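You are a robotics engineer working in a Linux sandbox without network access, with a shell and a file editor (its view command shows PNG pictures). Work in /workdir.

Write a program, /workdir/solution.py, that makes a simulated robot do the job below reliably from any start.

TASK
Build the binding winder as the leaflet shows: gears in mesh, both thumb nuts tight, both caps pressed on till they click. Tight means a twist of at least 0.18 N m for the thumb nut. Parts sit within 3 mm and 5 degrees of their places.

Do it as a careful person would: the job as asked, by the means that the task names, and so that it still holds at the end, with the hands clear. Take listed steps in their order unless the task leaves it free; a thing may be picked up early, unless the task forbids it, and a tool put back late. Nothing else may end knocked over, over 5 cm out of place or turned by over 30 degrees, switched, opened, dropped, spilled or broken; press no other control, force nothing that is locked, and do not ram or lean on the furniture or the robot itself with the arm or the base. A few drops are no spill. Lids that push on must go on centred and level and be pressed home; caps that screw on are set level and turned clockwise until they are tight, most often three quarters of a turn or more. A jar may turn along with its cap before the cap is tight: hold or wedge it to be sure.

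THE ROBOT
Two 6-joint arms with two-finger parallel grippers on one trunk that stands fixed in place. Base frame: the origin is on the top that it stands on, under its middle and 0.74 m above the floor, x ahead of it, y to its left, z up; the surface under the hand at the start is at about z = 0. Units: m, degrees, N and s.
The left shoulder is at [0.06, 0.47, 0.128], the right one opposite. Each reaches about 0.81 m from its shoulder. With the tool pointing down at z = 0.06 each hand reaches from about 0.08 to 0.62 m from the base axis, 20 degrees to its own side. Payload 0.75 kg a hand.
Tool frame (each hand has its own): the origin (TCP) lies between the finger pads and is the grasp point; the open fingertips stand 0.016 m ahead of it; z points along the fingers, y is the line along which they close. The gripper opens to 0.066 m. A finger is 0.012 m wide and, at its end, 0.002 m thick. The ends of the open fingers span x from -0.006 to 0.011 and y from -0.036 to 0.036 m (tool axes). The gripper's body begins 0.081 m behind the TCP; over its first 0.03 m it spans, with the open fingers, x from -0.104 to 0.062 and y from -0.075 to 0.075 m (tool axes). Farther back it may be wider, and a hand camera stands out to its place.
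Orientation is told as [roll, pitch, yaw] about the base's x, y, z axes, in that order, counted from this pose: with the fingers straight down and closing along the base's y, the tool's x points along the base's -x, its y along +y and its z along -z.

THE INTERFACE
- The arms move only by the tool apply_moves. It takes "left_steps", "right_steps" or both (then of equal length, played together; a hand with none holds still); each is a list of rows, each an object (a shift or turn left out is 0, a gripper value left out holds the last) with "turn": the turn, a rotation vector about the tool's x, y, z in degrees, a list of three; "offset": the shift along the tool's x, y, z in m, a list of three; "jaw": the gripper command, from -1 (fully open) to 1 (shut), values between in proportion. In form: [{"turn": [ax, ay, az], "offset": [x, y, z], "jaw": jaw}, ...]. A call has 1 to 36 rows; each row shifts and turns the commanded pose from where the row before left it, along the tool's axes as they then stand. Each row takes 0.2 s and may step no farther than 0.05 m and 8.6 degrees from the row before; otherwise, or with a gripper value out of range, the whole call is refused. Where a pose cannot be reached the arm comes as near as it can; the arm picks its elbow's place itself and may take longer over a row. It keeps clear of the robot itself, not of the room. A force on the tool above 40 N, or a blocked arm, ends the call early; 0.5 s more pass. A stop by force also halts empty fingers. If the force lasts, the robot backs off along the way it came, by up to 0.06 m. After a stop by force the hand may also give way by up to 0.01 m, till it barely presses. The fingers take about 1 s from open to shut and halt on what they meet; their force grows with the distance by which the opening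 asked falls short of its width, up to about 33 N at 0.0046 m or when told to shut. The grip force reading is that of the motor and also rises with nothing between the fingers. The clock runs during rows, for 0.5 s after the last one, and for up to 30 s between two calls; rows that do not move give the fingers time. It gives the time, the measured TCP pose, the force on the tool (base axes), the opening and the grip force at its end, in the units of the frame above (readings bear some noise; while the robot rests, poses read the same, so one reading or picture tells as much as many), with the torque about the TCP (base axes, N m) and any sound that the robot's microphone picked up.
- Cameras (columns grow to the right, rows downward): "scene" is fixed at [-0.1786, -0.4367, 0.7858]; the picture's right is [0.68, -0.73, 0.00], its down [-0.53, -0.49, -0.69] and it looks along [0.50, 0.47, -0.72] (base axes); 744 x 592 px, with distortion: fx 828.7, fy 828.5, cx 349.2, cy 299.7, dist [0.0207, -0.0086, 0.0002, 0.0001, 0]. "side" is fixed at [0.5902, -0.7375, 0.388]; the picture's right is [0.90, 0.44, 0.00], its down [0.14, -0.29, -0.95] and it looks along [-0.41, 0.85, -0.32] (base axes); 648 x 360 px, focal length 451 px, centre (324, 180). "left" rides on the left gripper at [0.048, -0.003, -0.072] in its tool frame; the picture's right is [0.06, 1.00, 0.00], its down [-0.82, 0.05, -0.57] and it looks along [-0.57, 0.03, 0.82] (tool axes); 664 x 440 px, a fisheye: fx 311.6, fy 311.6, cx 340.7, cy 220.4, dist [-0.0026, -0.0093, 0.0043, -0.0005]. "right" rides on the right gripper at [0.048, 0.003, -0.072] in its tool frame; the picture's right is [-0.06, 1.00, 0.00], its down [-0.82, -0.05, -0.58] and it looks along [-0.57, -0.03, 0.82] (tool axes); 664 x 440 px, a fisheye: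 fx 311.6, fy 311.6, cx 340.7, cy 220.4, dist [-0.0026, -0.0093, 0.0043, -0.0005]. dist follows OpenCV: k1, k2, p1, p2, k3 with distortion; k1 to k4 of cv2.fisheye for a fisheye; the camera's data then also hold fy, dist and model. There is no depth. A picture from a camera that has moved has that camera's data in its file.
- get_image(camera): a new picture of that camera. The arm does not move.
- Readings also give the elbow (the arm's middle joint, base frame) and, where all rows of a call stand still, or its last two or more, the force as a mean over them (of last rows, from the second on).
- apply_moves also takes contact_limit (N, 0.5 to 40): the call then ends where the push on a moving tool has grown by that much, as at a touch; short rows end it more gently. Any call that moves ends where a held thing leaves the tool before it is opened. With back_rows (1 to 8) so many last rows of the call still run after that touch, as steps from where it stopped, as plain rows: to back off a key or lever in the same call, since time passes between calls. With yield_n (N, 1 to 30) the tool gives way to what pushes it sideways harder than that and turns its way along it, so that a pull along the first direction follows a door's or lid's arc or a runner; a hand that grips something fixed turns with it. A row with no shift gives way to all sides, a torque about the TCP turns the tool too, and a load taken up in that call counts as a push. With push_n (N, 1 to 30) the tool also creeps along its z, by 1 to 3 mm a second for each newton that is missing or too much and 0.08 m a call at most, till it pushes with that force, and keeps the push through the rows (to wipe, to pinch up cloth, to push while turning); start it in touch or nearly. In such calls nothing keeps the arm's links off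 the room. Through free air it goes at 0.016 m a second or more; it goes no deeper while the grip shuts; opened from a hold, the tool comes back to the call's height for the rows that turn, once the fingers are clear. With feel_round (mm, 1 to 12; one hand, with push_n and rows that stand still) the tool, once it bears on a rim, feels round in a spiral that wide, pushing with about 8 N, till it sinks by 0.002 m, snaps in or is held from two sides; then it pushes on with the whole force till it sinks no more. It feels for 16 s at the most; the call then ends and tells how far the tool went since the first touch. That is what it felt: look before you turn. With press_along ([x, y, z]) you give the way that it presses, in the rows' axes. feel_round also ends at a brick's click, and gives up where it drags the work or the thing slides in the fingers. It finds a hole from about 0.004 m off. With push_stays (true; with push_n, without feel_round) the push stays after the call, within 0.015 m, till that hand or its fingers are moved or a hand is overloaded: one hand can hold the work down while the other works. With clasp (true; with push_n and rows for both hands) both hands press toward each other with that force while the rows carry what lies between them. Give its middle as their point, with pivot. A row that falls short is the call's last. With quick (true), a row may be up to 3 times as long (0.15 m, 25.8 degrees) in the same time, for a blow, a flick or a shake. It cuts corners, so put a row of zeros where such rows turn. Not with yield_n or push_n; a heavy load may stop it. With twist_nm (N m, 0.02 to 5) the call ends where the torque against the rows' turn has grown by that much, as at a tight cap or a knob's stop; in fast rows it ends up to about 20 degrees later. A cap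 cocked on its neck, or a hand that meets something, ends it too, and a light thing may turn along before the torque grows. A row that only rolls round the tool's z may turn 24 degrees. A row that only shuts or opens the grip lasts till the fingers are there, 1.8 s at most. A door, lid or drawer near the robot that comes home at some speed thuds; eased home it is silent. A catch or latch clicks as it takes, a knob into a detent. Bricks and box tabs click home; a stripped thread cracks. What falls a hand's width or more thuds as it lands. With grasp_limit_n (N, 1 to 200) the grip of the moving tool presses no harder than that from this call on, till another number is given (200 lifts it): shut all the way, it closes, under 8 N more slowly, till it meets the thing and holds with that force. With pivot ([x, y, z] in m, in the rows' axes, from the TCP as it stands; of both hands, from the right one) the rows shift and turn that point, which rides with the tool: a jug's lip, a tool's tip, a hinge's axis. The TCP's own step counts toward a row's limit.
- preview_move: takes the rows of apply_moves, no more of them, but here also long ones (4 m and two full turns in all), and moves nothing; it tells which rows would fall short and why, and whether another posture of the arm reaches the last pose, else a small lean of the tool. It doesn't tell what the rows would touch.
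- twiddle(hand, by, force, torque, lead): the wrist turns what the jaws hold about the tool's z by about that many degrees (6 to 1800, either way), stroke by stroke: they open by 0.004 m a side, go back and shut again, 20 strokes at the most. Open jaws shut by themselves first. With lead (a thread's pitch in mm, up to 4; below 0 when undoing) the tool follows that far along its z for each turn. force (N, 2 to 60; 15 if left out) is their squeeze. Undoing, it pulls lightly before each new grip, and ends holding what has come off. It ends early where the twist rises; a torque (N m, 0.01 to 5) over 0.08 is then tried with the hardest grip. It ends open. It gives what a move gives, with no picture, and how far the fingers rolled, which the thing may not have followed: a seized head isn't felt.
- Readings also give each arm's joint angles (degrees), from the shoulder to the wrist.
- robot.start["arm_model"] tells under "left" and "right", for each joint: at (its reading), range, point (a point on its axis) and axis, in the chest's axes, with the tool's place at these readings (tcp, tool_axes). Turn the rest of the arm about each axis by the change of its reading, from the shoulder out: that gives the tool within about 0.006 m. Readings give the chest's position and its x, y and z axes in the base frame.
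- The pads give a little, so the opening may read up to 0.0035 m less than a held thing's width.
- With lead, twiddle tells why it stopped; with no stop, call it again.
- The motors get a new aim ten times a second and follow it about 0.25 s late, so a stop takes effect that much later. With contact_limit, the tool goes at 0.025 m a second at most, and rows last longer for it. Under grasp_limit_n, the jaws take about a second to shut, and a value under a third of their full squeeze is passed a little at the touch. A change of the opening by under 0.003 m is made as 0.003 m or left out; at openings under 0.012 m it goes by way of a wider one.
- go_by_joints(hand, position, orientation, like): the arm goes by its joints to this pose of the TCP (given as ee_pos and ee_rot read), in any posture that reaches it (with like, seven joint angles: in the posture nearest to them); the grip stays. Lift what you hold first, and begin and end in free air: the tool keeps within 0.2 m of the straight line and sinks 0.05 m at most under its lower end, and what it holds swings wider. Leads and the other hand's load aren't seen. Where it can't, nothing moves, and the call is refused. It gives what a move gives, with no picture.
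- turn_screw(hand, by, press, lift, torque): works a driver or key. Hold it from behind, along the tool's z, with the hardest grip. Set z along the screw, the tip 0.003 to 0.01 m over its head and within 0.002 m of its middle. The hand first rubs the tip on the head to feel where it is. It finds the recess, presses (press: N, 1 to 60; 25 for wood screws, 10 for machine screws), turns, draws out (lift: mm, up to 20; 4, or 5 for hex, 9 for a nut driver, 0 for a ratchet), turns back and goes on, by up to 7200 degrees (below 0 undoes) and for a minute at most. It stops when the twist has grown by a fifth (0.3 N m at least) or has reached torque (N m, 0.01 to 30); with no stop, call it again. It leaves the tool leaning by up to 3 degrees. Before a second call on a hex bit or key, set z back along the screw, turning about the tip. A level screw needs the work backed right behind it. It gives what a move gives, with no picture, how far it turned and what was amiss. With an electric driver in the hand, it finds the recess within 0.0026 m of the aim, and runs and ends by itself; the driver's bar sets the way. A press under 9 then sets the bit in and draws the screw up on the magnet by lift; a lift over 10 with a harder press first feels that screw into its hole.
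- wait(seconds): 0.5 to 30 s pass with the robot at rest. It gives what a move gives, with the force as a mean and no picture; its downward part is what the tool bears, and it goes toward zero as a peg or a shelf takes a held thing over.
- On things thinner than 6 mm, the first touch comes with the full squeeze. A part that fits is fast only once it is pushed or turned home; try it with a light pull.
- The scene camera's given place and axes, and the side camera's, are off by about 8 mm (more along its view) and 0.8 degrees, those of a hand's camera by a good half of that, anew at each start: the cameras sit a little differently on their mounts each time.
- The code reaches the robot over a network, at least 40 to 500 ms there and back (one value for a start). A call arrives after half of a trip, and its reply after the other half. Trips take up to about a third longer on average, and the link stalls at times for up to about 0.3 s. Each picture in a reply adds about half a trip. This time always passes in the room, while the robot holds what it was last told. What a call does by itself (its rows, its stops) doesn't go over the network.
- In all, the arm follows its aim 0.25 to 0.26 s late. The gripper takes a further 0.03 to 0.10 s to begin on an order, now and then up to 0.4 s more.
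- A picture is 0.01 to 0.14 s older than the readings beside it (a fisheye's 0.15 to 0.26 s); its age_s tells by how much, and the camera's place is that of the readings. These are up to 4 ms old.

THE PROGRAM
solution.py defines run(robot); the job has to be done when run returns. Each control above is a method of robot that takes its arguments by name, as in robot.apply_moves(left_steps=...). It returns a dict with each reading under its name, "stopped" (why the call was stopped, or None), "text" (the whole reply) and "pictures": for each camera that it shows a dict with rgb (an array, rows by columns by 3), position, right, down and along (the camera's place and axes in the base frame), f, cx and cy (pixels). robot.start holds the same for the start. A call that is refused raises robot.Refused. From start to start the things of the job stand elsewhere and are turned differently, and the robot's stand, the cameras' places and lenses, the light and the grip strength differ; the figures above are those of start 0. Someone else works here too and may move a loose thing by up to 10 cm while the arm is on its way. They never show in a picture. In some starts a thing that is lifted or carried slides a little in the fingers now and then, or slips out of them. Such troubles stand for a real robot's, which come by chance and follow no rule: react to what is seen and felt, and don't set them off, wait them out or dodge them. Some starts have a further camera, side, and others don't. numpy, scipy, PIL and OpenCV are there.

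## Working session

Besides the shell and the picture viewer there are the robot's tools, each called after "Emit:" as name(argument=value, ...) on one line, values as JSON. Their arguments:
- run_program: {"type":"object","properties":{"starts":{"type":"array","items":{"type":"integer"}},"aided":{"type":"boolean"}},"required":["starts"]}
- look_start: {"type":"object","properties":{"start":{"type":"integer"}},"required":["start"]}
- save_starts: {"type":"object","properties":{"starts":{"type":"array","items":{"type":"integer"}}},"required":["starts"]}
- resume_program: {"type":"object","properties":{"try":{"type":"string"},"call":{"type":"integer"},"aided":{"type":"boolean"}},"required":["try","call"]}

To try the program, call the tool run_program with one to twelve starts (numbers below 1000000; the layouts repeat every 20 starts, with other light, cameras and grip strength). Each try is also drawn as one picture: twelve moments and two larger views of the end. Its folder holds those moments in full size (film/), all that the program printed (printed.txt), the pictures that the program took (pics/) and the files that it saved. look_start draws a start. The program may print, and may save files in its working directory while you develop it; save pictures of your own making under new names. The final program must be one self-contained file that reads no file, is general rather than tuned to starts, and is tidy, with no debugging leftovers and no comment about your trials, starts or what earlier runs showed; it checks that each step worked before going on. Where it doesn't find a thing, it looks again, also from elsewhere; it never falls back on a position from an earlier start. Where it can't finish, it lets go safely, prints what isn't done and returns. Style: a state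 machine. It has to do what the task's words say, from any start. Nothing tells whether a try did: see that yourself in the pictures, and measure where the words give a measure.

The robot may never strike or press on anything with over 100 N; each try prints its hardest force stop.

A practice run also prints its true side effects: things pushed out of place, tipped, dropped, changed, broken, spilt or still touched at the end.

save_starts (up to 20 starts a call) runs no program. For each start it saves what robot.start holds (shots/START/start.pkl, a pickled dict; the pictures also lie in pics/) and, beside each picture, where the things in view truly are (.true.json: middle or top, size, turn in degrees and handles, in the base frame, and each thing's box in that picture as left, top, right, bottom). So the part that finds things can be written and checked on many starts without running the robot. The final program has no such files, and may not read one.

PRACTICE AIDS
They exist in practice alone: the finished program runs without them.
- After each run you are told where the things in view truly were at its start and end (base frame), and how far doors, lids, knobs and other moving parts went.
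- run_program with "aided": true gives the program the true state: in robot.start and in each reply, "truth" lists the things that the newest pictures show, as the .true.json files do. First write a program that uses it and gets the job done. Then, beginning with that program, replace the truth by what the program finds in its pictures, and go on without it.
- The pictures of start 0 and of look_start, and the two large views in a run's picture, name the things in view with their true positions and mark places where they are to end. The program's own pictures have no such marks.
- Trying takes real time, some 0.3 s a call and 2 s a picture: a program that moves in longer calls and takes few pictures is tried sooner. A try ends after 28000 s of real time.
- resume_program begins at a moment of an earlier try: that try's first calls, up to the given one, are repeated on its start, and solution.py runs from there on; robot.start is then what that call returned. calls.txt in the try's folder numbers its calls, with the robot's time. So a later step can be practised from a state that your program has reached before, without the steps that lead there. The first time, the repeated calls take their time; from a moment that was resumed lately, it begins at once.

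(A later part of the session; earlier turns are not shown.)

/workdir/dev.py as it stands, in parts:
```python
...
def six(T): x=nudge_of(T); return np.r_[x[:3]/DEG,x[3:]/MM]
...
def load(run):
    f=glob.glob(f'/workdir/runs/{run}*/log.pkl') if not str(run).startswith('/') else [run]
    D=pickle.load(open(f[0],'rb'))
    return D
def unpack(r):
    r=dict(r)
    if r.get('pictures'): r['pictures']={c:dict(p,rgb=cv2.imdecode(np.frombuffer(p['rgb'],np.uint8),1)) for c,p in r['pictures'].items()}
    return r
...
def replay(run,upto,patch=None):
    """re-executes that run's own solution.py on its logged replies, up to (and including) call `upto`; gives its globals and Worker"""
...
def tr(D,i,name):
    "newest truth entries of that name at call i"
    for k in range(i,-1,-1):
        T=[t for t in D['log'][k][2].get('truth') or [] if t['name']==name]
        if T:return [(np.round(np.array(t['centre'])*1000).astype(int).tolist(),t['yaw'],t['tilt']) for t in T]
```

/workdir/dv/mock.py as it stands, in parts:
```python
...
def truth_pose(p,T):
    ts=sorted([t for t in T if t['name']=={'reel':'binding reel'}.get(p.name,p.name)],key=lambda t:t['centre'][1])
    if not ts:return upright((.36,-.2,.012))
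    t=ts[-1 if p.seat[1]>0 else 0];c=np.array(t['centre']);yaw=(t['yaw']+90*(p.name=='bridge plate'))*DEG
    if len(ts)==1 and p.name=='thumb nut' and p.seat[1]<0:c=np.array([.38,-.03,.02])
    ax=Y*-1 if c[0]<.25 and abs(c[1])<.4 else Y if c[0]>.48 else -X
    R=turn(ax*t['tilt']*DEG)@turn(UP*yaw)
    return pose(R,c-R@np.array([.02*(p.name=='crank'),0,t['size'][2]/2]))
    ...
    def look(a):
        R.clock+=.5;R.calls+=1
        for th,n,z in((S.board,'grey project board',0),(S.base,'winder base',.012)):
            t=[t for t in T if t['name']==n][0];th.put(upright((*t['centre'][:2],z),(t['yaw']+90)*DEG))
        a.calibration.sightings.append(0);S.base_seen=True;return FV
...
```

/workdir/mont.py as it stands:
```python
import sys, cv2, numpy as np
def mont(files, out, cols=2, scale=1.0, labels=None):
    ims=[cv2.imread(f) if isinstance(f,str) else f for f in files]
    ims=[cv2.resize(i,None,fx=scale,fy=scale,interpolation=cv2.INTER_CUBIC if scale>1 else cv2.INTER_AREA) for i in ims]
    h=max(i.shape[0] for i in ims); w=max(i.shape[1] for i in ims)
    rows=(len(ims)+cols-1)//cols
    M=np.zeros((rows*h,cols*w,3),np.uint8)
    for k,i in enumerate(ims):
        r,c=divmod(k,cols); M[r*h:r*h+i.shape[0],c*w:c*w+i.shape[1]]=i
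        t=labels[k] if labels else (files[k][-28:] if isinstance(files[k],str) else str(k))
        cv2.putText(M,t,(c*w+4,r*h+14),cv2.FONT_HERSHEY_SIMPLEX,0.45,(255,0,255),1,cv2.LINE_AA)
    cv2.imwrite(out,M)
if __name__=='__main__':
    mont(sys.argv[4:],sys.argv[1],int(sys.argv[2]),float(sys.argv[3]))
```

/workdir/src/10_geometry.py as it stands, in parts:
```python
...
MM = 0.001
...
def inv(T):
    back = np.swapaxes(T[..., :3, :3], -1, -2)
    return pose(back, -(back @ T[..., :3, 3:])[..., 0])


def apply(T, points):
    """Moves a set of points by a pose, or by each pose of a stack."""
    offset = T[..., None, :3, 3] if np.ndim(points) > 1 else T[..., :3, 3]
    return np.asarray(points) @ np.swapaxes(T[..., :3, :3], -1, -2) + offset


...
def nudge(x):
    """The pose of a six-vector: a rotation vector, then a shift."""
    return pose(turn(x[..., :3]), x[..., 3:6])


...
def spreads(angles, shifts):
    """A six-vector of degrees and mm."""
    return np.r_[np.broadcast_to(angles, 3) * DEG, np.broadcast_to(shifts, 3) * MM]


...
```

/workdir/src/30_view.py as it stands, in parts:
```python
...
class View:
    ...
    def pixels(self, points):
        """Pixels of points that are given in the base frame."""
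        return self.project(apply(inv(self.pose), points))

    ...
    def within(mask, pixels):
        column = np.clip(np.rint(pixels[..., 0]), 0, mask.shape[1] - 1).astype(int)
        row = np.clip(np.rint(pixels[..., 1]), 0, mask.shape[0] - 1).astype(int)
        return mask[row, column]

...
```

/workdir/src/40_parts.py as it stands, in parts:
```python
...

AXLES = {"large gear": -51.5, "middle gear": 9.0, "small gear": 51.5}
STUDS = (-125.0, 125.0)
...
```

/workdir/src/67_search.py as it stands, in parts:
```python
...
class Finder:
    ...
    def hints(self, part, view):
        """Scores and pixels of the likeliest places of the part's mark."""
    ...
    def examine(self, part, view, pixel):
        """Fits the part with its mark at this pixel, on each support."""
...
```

View /workdir/o.png

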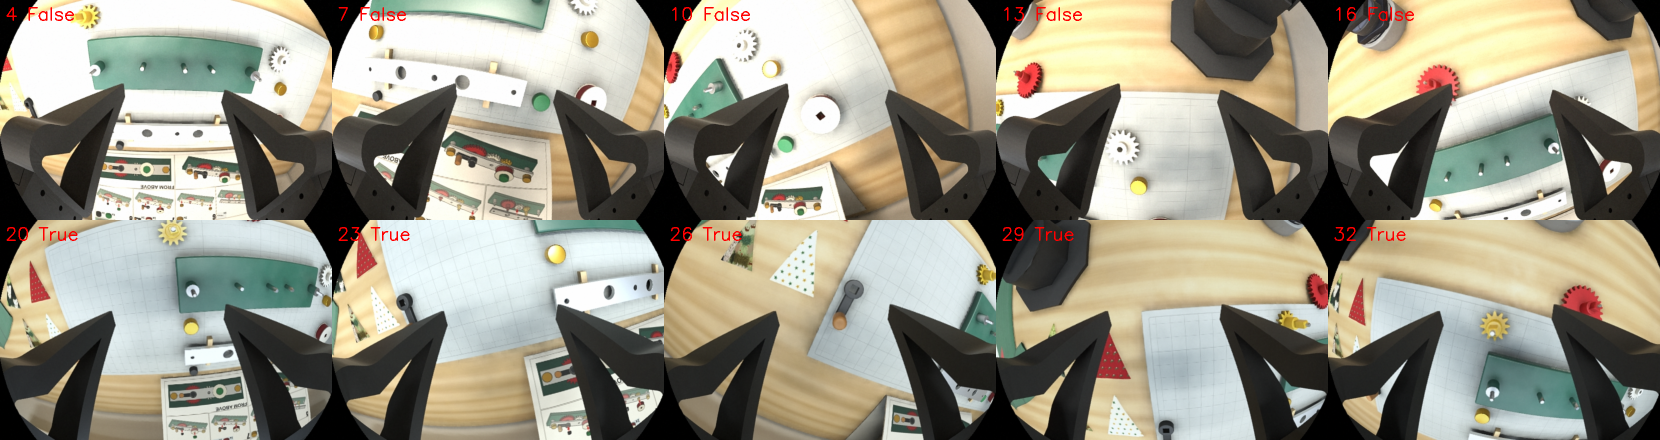

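```bash
cd /workdir; cat > t.py <<'E'
from dev import *
ims=[]
for k in range(20):
    s=pickle.load(open(f'shots/{k}/start.pkl','rb'));o=[]
    for c in('left','right'):
        a=s['pictures'][c]['rgb'];m=a[20:160,200:480].min(2);o.append('%d:%.2f'%(np.percentile(m,80),(m>=250).mean()))
    print(k,*o,end=' | ')
print()
for k in (22,23,24,25,27,30):
    s=unpack(load(f'011_start{k}')['log'][0][2]);o=[]
    for c in('left','right'):
        a=s['pictures'][c]['rgb'];m=a[20:160,200:480].min(2);o.append('%d:%.2f'%(np.percentile(m,80),(m>=250).mean()))
    print(k,*o,end=' | ')
D=load('011_start30')
P=[(i,unpack(r)['pictures']) for i,(n,kw,r) in enumerate(D['log']) if n=='get_image' and i in(4,37,40,96,135,141,163,152,154,175,250,258)]
print([i for i,p in P])
ims=[cv2.resize(list(p.values())[0]['rgb'][...,::-1],None,fx=.75,fy=.75,interpolation=cv2.INTER_AREA) for i,p in P][:6]
cv2.imwrite('o.png',np.vstack([np.hstack(ims[:3]),np.hstack((ims[3:]+[0*ims[0]]*5)[:3])]))
E
python3 t.py
```

```text
0 189:0.00 211:0.00 | 1 187:0.00 242:0.04 | 2 162:0.00 189:0.00 | 3 138:0.00 171:0.00 | 4 160:0.00 192:0.02 | 5 147:0.00 187:0.00 | 6 195:0.01 178:0.00 | 7 167:0.00 202:0.00 | 8 168:0.00 136:0.00 | 9 179:0.00 160:0.00 | 10 176:0.00 220:0.00 | 11 149:0.00 212:0.00 | 12 180:0.00 178:0.00 | 13 193:0.00 191:0.00 | 14 148:0.00 192:0.00 | 15 215:0.00 177:0.00 | 16 170:0.00 182:0.00 | 17 166:0.00 164:0.00 | 18 138:0.00 246:0.14 | 19 163:0.00 164:0.00 | 
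22 123:0.00 147:0.00 | 23 160:0.00 186:0.00 | 24 236:0.00 173:0.00 | 25 147:0.00 241:0.00 | 27 135:0.00 165:0.00 | 30 250:0.20 219:0.00 | [4, 96, 135, 154, 175, 250, 258]
```

View /workdir/o.png

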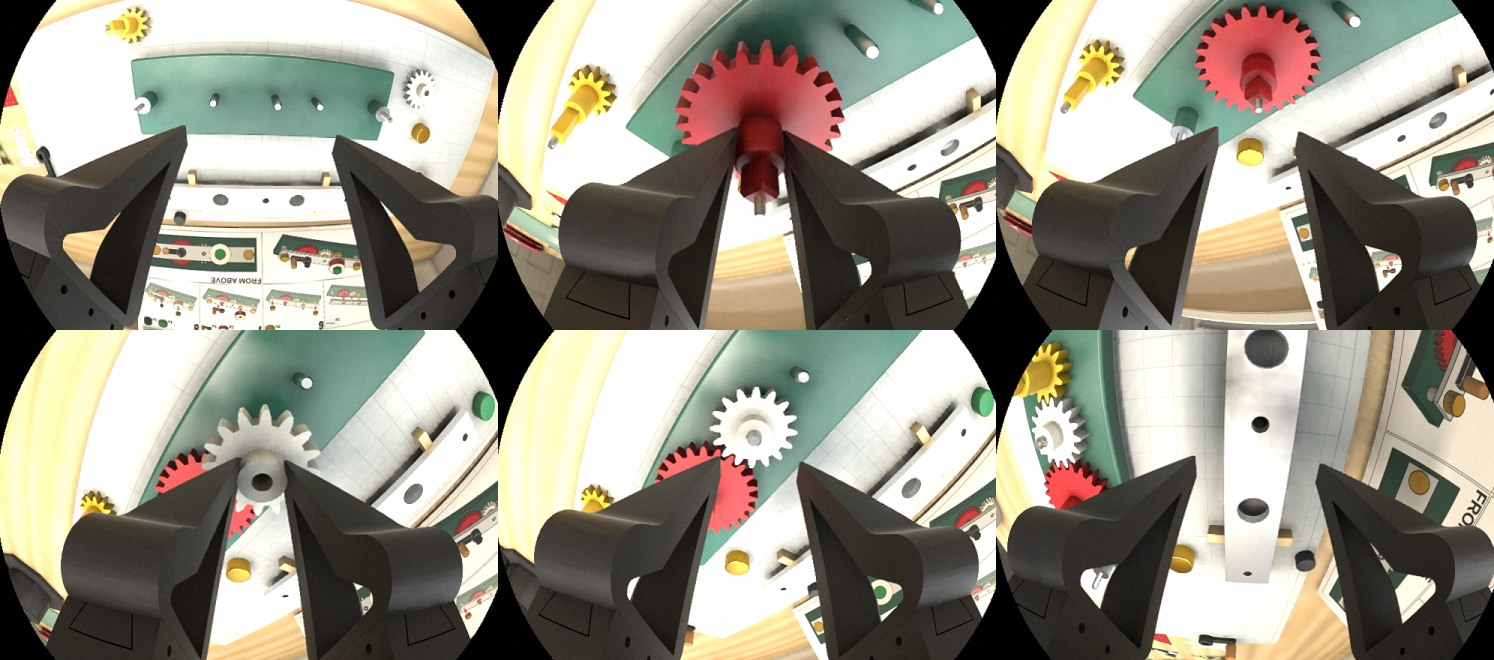

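```bash
cd /workdir; cat > t.py <<'E'
from dev import *
G,J,V,D=replay('011_start30',412)
for a in J.worker.arms: print(a.side,a.calibration.x[12:]/spreads(1,1),'axis at tips',apply(inv(nudge(a.calibration.x[12:])),[0,0,.0155])*1000,'local',six(a.calibration.local))
print([l for l in G['LINES'] if int(l.split()[0])>372][-22:])
print(six(J.part.pose),six(J.scene.base.pose),tr(D,409,'thumb nut'),tr(D,409,'winder base'))
E
python3 t.py | sed 's/  */ /g' | cut -c1-1800
```

```text
survey: the board and the base were not seen well enough
check: the thumb nut is not on its pin
plan: found no way to bring the thumb nut to its place
left [ 0.05 0.14 0.03 0.1 -0.14 0.37] axis at tips [-0.14 0.15 15.13] local [-0. 0.23 0.02 0.15 -0.12 -0.39]
right [0.07 0.26 0.03 0.12 0.06 0.5 ] axis at tips [-0.19 -0.04 15. ] local [ 0.08 -0.03 0.06 -0.06 0.25 -0.01]
['374 == search thumb nut 605.1', '378 base 0.75 675 [-1.8 -3.4 -1.8] True', '382 candidate [324.8 305.3 12. ] 0.0 0.74 0.44 1', '385 candidate [324.8 305.3 12. ] 0.0 0.74 0.44 1', '389 candidate [324.8 305.3 12. ] 0.0 0.72 0.43 1', '393 candidate [324.8 305.3 12. ] 0.0 0.72 0.43 1', '393 candidate [583.7 -64. -0. ] 0.0 0.61 0.54 0', '397 candidate [324.8 305.3 12. ] 0.0 0.72 0.37 2', '397 candidate [583.7 -64. -0. ] 0.0 0.61 0.54 0', '401 candidate [324.8 305.3 12. ] 0.0 0.72 0.37 2', '401 candidate [583.7 -64. -0. ] 0.0 0.61 0.54 0', '405 base 0.00 0 [0. 0. 0.] True', '405 candidate [324.8 305.3 12. ] 0.0 0.72 0.27 3', '405 candidate [583.7 -64. -0. ] 0.0 0.61 0.54 0', '409 candidate [324.8 305.3 12. ] 0.0 0.72 0.27 3', '409 candidate [583.7 -64. -0. ] 0.0 0.61 0.49 1', '409 == resume thumb nut 682.8', '409 == plan thumb nut 682.8', '409 TROUBLE found no way to bring the thumb nut to its place', '409 == recover thumb nut 682.8', '411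 == search thumb nut 686.5']Traceback (most recent call last):
  File "/workdir/t.py", line 5, in <module>
    print(six(J.part.pose),six(J.scene.base.pose),tr(D,409,'thumb nut'),tr(D,409,'winder base'))
          ~~~^^^^^^^^^^^^^
  File "/workdir/dev.py", line 6, in six
    def six(T): x=nudge_of(T); return np.r_[x[:3]/DEG,x[3:]/MM]
                  ~~~~~~~~^^^
  File "/workdir/src/10_geometry.py", line 67, in nudge_of
    return np.concatenate([turn_of(T[..., :3, :3]), T[..., :3, 3]], -1)
                                   ~^^^^^^^^^^^^^
TypeError: 'NoneType' object is not subscriptable
```

```bash
cd /workdir; cat > t2.py <<'E'
from dev import *
G,J,V,D=replay('011_start25',33)
print([(i,v.oriented) for i,v in V.items()]);p=J.parts[1];print(tr(D,32,'middle gear'))
ims=[]
for i,v in V.items():
    c=np.array(tr(D,32,'middle gear')[0][0])*MM;px=v.pixels(c)
    if v.within(v.clear,px):
        print(i,px,v.within(v.free,px),[(round(s,2),np.round(q).tolist()) for s,q in J.finder.hints(p,v)])
        im=np.uint8(v.rgb[...,::-1]).copy();x,y=px.astype(int);im=np.pad(im,((80,80),(80,80),(0,0)))[y:y+160,x:x+160];ims.append(cv2.resize(im,None,fx=2,fy=2))
        for f in J.finder.examine(p,v,px): print('   ',six(f.pose),'%.2f %.2f %.2f'%(f.share,f.paint,f.shown))
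cv2.imwrite('o.png',np.hstack(ims))
E
python3 t2.py | sed 's/  */ /g'
```

```text
[(4, True), (7, True), (10, True), (13, True), (16, True), (20, True), (23, True), (26, True), (29, True), (32, True)]
[([164, 28, 17], -124.0, 14)]
13 [ 43.26 139.77] True [(np.float32(0.42), [36.0, 152.0]), (np.float32(0.25), [72.0, 164.0]), (np.float32(0.25), [38.0, 184.0]), (np.float32(0.24), [58.0, 134.0])]
 [ 0.01 -0.02 5.13 165.55 17.3 -0.01] 0.56 0.98 0.99
 [ 4.61 -10.33 8.97 169.29 30.15 6.11] 0.65 1.00 1.00
 [ -0.16 -16.44 4.71 167.97 26.53 3.69] 0.54 0.97 1.00
 [ -2.13 -19.75 6.09 168.32 21.94 0.98] 0.56 0.97 0.99
 [ 2.26 -27.02 -3.88 164.84 15.53 -4.71] 0.49 0.90 0.99
 [ 1.69 -31.98 -1.03 164.47 7.04 -8.87] 0.55 0.92 1.01
16 [183.09 169.5 ] False [(np.float32(0.37), [178.0, 423.0]), (np.float32(0.34), [206.0, 427.0]), (np.float32(0.32), [438.0, 411.0]), (np.float32(0.31), [405.0, 373.0])]
 [ -0. -0. 6.2 167.35 21.94 -0. ] 0.49 0.95 0.17
 [ 0.31 -10.06 6.24 169.21 24.53 6.92] 0.54 0.87 0.18
 [ -0.3 -15.65 -0.49 165.13 26.69 3.01] 0.40 0.71 0.29
 [ 0.16 -20.81 -0.08 164.49 23.71 -0.19] 0.41 0.77 0.31
 [ 0.78 -27.6 -6.84 170.02 26.05 -1.47] 0.60 0.69 0.18
 [ 0.2 -31.94 -7.77 169.98 23.02 -5.05] 0.62 1.00 0.17
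29 [632.47 133.41] True [(np.float32(0.38), [636.0, 147.0]), (np.float32(0.37), [621.0, 141.0]), (np.float32(0.28), [356.0, 357.0]), (np.float32(0.28), [649.0, 184.0])]
 [ 0.01 -0. -9.61 166.52 34.2 -0. ] 0.52 1.00 1.00
 [ 1.49 -10.8 -6.41 166.5 24.56 6.29] 0.45 0.96 1.00
 [ 2.82 -16.12 -9.02 167.66 27.86 3.61] 0.46 0.97 1.01
 [ -1.35 -22.51 7.29 168.86 33.46 0.59] 0.46 1.00 0.99
 [ -2.49 -27.03 6.91 167.98 40.29 -3.1 ] 0.47 1.00 1.00
 [ -2.28 -30.02 0.42 166.94 48.04 -8.2 ] 0.41 0.95 0.99
32 [485.71 154.72] True [(np.float32(0.35), [42.0, 225.0]), (np.float32(0.35), [239.0, 421.0]), (np.float32(0.32), [479.0, 409.0]), (np.float32(0.31), [373.0, 123.0])]
 [ 0. 0. -0.65 161.07 29.66 -0. ] 0.35 0.95 0.85
 [ 3.59 -13.19 -8.84 167.76 24.86 6.68] 0.39 0.98 0.80
 [ -1.35 -17.66 8.95 169.75 26.22 4.17] 0.42 1.00 0.78
 [ -2.88 -21.89 9.54 169.46 26.96 1.28] 0.42 1.00 0.79
 [ 3.32 -25.97 -11.86 169.97 27.97 -1.58] 0.42 1.00 0.79
 [ 5.49 -31.72 -10.44 168.61 31.31 -6.07] 0.39 1.00 0.79
```

```bash
cd /workdir; wc -l src/*.py dv/*.py dev.py; cat src/10_geometry.py src/20_shapes.py
```

```text
   157 src/10_geometry.py
   188 src/20_shapes.py
   188 src/30_view.py
    99 src/40_parts.py
   114 src/50_kinematics.py
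   230 src/55_arm.py
   201 src/60_scene.py
   146 src/65_kit.py
   185 src/67_search.py
   139 src/70_plan.py
   242 src/80_skills.py
   193 src/90_job.py
     9 dv/dbg.py
     6 dv/h.py
    66 dv/mock.py
    35 dv/plan_test.py
    25 dv/rec.py
    40 dv/seed.py
    57 dv/x1.py
    13 dv/x2.py
    38 dv/x3.py
    20 dv/x4.py
    71 dev.py
  2462 total
import itertools
import typing

import cv2
import numpy as np
from scipy.spatial.transform import Rotation

MM = 0.001
DEG = np.pi / 180
X, Y, UP = np.eye(3)
FINGERS_DOWN = np.diag([-1.0, 1.0, -1.0])


class Trouble(Exception):
    """A step did not work; the job looks at the state of things and goes on from there."""


class Stopped(Trouble):
    """The robot ended a move early."""


# ---------------------------------------------------------------- geometry
# Poses are 4 x 4 matrices. Most of these helpers also take stacks of them.

def pose(rot=np.eye(3), pos=(0, 0, 0)):
    T = np.zeros(np.broadcast_shapes(np.shape(rot)[:-2], np.shape(pos)[:-1]) + (4, 4))
    T[..., :3, :3], T[..., :3, 3], T[..., 3, 3] = rot, pos, 1.0
    return T


def shift(pos):
    return pose(pos=pos)


def inv(T):
    back = np.swapaxes(T[..., :3, :3], -1, -2)
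    return pose(back, -(back @ T[..., :3, 3:])[..., 0])


def apply(T, points):
    """Moves a set of points by a pose, or by each pose of a stack."""
    offset = T[..., None, :3, 3] if np.ndim(points) > 1 else T[..., :3, 3]
    return np.asarray(points) @ np.swapaxes(T[..., :3, :3], -1, -2) + offset


def turn(vector):
    vector = np.asarray(vector, float)
    angle = norm(vector)[..., None, None] + 1e-12
    skew = np.cross(np.eye(3), vector[..., None, :]) / angle
    return np.eye(3) + np.sin(angle) * skew + (1 - np.cos(angle)) * skew @ skew


def turn_of(rot):
    return Rotation.from_matrix(rot.reshape(-1, 3, 3)).as_rotvec().reshape(rot.shape[:-1])


def spin(axis, angle):
    return pose(turn(np.asarray(angle)[..., None] * axis))


def nudge(x):
    """The pose of a six-vector: a rotation vector, then a shift."""
    return pose(turn(x[..., :3]), x[..., 3:6])


def nudge_of(T):
    return np.concatenate([turn_of(T[..., :3, :3]), T[..., :3, 3]], -1)


def adjoint(T):
    """Carries a small six-vector from the frame T into the frame that T is given in."""
    rot = T[:3, :3]
    return np.block([[rot, 0 * rot], [np.cross(np.eye(3), T[:3, 3]) @ rot, rot]])


def between(A, B, share):
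    """Poses on the straight way from A to B."""
    share = np.asarray(share)[..., None]
    return pose(A[:3, :3] @ turn(share * turn_of(A[:3, :3].T @ B[:3, :3])), A[:3, 3] + share * (B - A)[:3, 3])


def eased(steps):
    """Shares of a way that start and end slowly and never rise by more than one step."""
    count = int(np.ceil(1.7 * steps + 1e-6))
    share = np.arange(1, count + 1) / count
    return share - 0.7 * np.sin(2 * np.pi * share) / (2 * np.pi)


def upright(pos=(0, 0, 0), yaw=0.0):
    return shift(pos) @ spin(UP, yaw)


def frame(axes, pos):
    """The pose whose axes come nearest to three rounded ones."""
    u, _, v = np.linalg.svd(np.transpose(axes))
    return pose(u @ v, pos)


def yaw_of(T):
    return np.arctan2(T[..., 1, 0] - T[..., 0, 1], T[..., 0, 0] + T[..., 1, 1])


def tilt_of(T):
    return np.arccos(np.clip(T[..., 2, 2], -1, 1))


def wrap(angle, period=2 * np.pi):
    return (angle + period / 2) % period - period / 2


def norm(v):
    return np.sqrt(dot(v, v))


def unit(v):
    return v / (norm(v)[..., None] + 1e-12)


def dot(a, b):
    return np.einsum("...i,...i", a, b)


def angle_about(axis, a, b):
    """The turn about an axis that takes a towards b."""
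    return np.arctan2(dot(axis, np.cross(a, b)), dot(a, b) - dot(a, axis) * dot(b, axis))


def lattice(*axes):
    return np.array(list(itertools.product(*axes)), float)


def span(half, step):
    """Evenly spaced values from -half to half, with zero among them."""
    count = int(half / step + 1e-9)
    return step * np.arange(-count, count + 1)


def circle(radius, count=16):
    return apply(spin(UP, np.arange(count) * 2 * np.pi / count), X * radius)


def ramp(value, zero, one):
    return np.clip((value - zero) / (one - zero), 0, 1)


def spreads(angles, shifts):
    """A six-vector of degrees and mm."""
    return np.r_[np.broadcast_to(angles, 3) * DEG, np.broadcast_to(shifts, 3) * MM]


def stiffness(angles, shifts):
    """The information matrix of a pose known to so many degrees and mm."""
    return np.diag(spreads(angles, shifts) ** -2.0)



def say(*words): pass
# ---------------------------------------------------------------- shapes
# A thing is a stack of upright prisms. Their dimensions are given in mm.

class Prism:
    """An outline drawn up from z0 to z1, with rims rounded by `fillet`."""

    def __init__(self, z0, z1, at=(0, 0), fillet=0.0, hole=False, rims="tbs"):
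        self.z0, self.z1, self.fillet = z0 * MM, z1 * MM, fillet * MM
        self.at = np.array([at[0], at[1], 0.0]) * MM
        self.hole = hole
        self.rims = "t" if hole and rims else rims

    def trace(self, starts, ends, counts):
        """Samples the straight sides of an anticlockwise outline."""
        points, normals = [], []
        for a, b, n in zip(starts, ends, counts):
            points.append(a + (b - a) * (np.arange(n)[:, None] + 0.5) / n)
            normals.append(np.tile(unit(np.array([b[1] - a[1], a[0] - b[0]])), (n, 1)))
        self.points = np.pad(np.vstack(points), ((0, 0), (0, 1))) + self.at
        self.normals = np.pad(np.vstack(normals), ((0, 0), (0, 1)))

    def upright_edges(self, eye):
        return np.zeros((0, 3)), np.zeros((0, 3))

    def inside(self, xy, slack):
        return self.outside(xy) < -slack

    def distance(self, points):
        aside = self.outside((points - self.at)[..., :2])
        above = np.maximum(points[..., 2] - self.z1, self.z0 - points[..., 2])
        return np.hypot(np.maximum(aside, 0), np.maximum(above, 0)) + np.minimum(np.maximum(aside, above), 0)

    def edges(self, eye):
        """Points on the edges that face the eye: place, tangent, way out, and whether on the outline."""
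        out = []
        side = -self.normals if self.hole else self.normals
        along = np.cross(UP, side)
        for rim, z, way in (("t", self.z1, 1.0), ("b", self.z0, -1.0)):
            if rim not in self.rims and rim.upper() not in self.rims:
                continue
            core = self.points - self.fillet * side + UP * (z - way * self.fillet)
            faces = dot(side, eye - core) > 0
            grazing = unit(np.cross(along, eye - core))
            grazing *= np.sign(dot(grazing, side + way * UP))[:, None]
            outline = ~faces if rim == "t" else faces
            bulge = np.where(outline[:, None], grazing, (side + UP) * np.sqrt(0.5))
            keep = outline | (rim == "t" and rim in self.rims)
            way_out = np.where(outline[:, None], grazing, side - UP)
            out.append((core + self.fillet * bulge, along, way_out, outline, keep))
        if "s" in self.rims:
            feet, way_out = self.upright_edges(eye)
            n = 6
            heights = np.linspace(self.z0 + self.fillet, self.z1 - self.fillet, n + 2)[1:-1]
            points = (feet[:, None] + heights[:, None] * UP).reshape(-1, 3)
            yes = np.ones(len(points), bool)
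            out.append((points, np.tile(UP, (len(points), 1)), np.repeat(way_out, n, 0), yes, yes))
        return out

    def crossed(self, points, eye):
        """Which of the points have this prism between them and the eye."""
        rise = eye[2] - points[:, 2]
        rise = np.where(np.abs(rise) < 1e-6, 1e-6, rise)
        slack = 0.25 * MM + 0.3 * self.fillet
        a = np.clip((self.z0 + slack - points[:, 2]) / rise, 0, 1)
        b = np.clip((self.z1 - slack - points[:, 2]) / rise, 0, 1)
        step = (eye - points)[:, :2]
        start = (points - self.at)[:, :2]
        nearest = -dot(start, step) / (dot(step, step) + 1e-12)
        low, high = np.minimum(a, b), np.maximum(a, b)
        gap = norm(start + np.clip(nearest, low, high)[:, None] * step)
        hit = (high > low) & (gap < self.reach - slack)
        if not isinstance(self, Disc) and hit.any():
            share = low[hit, None] + (high - low)[hit, None] * np.linspace(0, 1, 9)
            hit[hit] = self.inside(start[hit, None] + share[..., None] * step[hit, None], slack).any(1)
        return hit


class Disc(Prism):
    def __init__(self, diameter, z0, z1, count=None, **kw):
        super().__init__(z0, z1, **kw)
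        self.reach = diameter * MM / 2
        angles = np.linspace(0, 2 * np.pi, count or int(np.clip(2 * diameter, 16, 72)), endpoint=False)
        self.normals = np.c_[np.cos(angles), np.sin(angles), 0 * angles]
        self.points = self.at + self.reach * self.normals

    def outside(self, xy):
        return norm(xy) - self.reach

    def upright_edges(self, eye):
        away = (eye - self.at)[:2]
        spread = np.arccos(min(1.0, self.reach / (norm(away) + 1e-9)))
        angles = np.arctan2(away[1], away[0]) + np.array([-spread, spread])
        way_out = np.c_[np.cos(angles), np.sin(angles), 0 * angles]
        return self.at + self.reach * way_out, way_out


class Block(Prism):
    def __init__(self, length, width, z0, z1, counts=None, **kw):
        super().__init__(z0, z1, **kw)
        self.half = np.array([length, width]) * MM / 2
        self.reach = norm(self.half)
        self.corners = np.array([[-1, -1], [1, -1], [1, 1], [-1, 1]]) * self.half
        counts = counts or [int(np.clip(size / 2, 5, 70)) for size in (length, width)]
        self.trace(self.corners, np.roll(self.corners, -1, 0), list(counts) * 2)

    def outside(self, xy):
        beyond = np.abs(xy) - self.half
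        return norm(np.maximum(beyond, 0)) + np.minimum(beyond.max(-1), 0)

    def upright_edges(self, eye):
        feet = np.pad(self.corners, ((0, 0), (0, 1)))
        way_out = unit(np.cross(UP, eye - self.at - feet))
        return feet + self.at, way_out * np.sign(dot(way_out, feet))[:, None]


class Teeth(Prism):
    """A toothed wheel; `flank` holds radius and half width at a tooth's root, middle and tip."""

    def __init__(self, number, flank, z0, z1, **kw):
        super().__init__(z0, z1, **kw)
        self.pitch = 2 * np.pi / number
        self.flank = np.reshape(flank, (3, 2)) * MM
        self.reach = self.flank[2, 0]
        tooth = np.vstack([self.flank * (1, -1), self.flank[::-1]])
        corners = np.vstack([tooth @ turn(UP * self.pitch * k)[:2, :2].T for k in range(number)])
        self.trace(corners, np.roll(corners, -1, 0), [1] * len(corners))

    def outside(self, xy):
        return norm(xy) - self.reach

    def inside(self, xy, slack):
        angle, radius = wrap(np.arctan2(xy[..., 1], xy[..., 0]), self.pitch), norm(xy)
        width = np.interp(radius * np.cos(angle), *self.flank.T, left=1.0, right=0.0)
        return radius * np.abs(np.sin(angle)) < width - slack


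class Edges:
    """Points on edges with their tangents, outward ways, kinds and weights."""
    STEP, LINE, DARK = 0, 1, 2

    def __init__(self, points, along, out, kind=0, weight=1.0):
        self.points, self.along, self.out = points, along, out
        self.kind = np.broadcast_to(kind, len(points))
        self.weight = np.broadcast_to(weight, len(points))

    def __len__(self):
        return len(self.points)

    def __getitem__(self, keep):
        return Edges(self.points[keep], self.along[keep], self.out[keep], self.kind[keep], self.weight[keep])

    def moved(self, T):
        rot = T[:3, :3].T
        return Edges(apply(T, self.points), self.along @ rot, self.out @ rot, self.kind, self.weight)

    @staticmethod
    def join(groups):
        return Edges(*(np.concatenate([getattr(g, name) for g in groups])
                       for name in ("points", "along", "out", "kind", "weight")))


class Solid:
    def __init__(self, *prisms):
        self.prisms = prisms
        self.height = max(p.z1 for p in prisms)
        self.reach = max(norm(p.at) + p.reach for p in prisms)

    def distance(self, points):
        return np.min([prism.distance(points) for prism in self.prisms if not prism.hole], 0)

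    def hides(self, points, eye):
        hidden = np.zeros(len(points), bool)
        for prism in self.prisms:
            if not prism.hole:
                hidden |= prism.crossed(points, eye)
        return hidden

    def all_edges(self, eye):
        parts = [part for prism in self.prisms for part in prism.edges(eye)]
        points, along, out, outline, keep = (np.concatenate(column) for column in zip(*parts))
        return Edges(points, along, out, Edges.STEP, np.where(outline, 1.0, 0.6)), keep

    def edges(self, eye):
        edges, keep = self.all_edges(eye)
        edges = edges[keep]
        return edges[~self.hides(edges.points, eye)]
```

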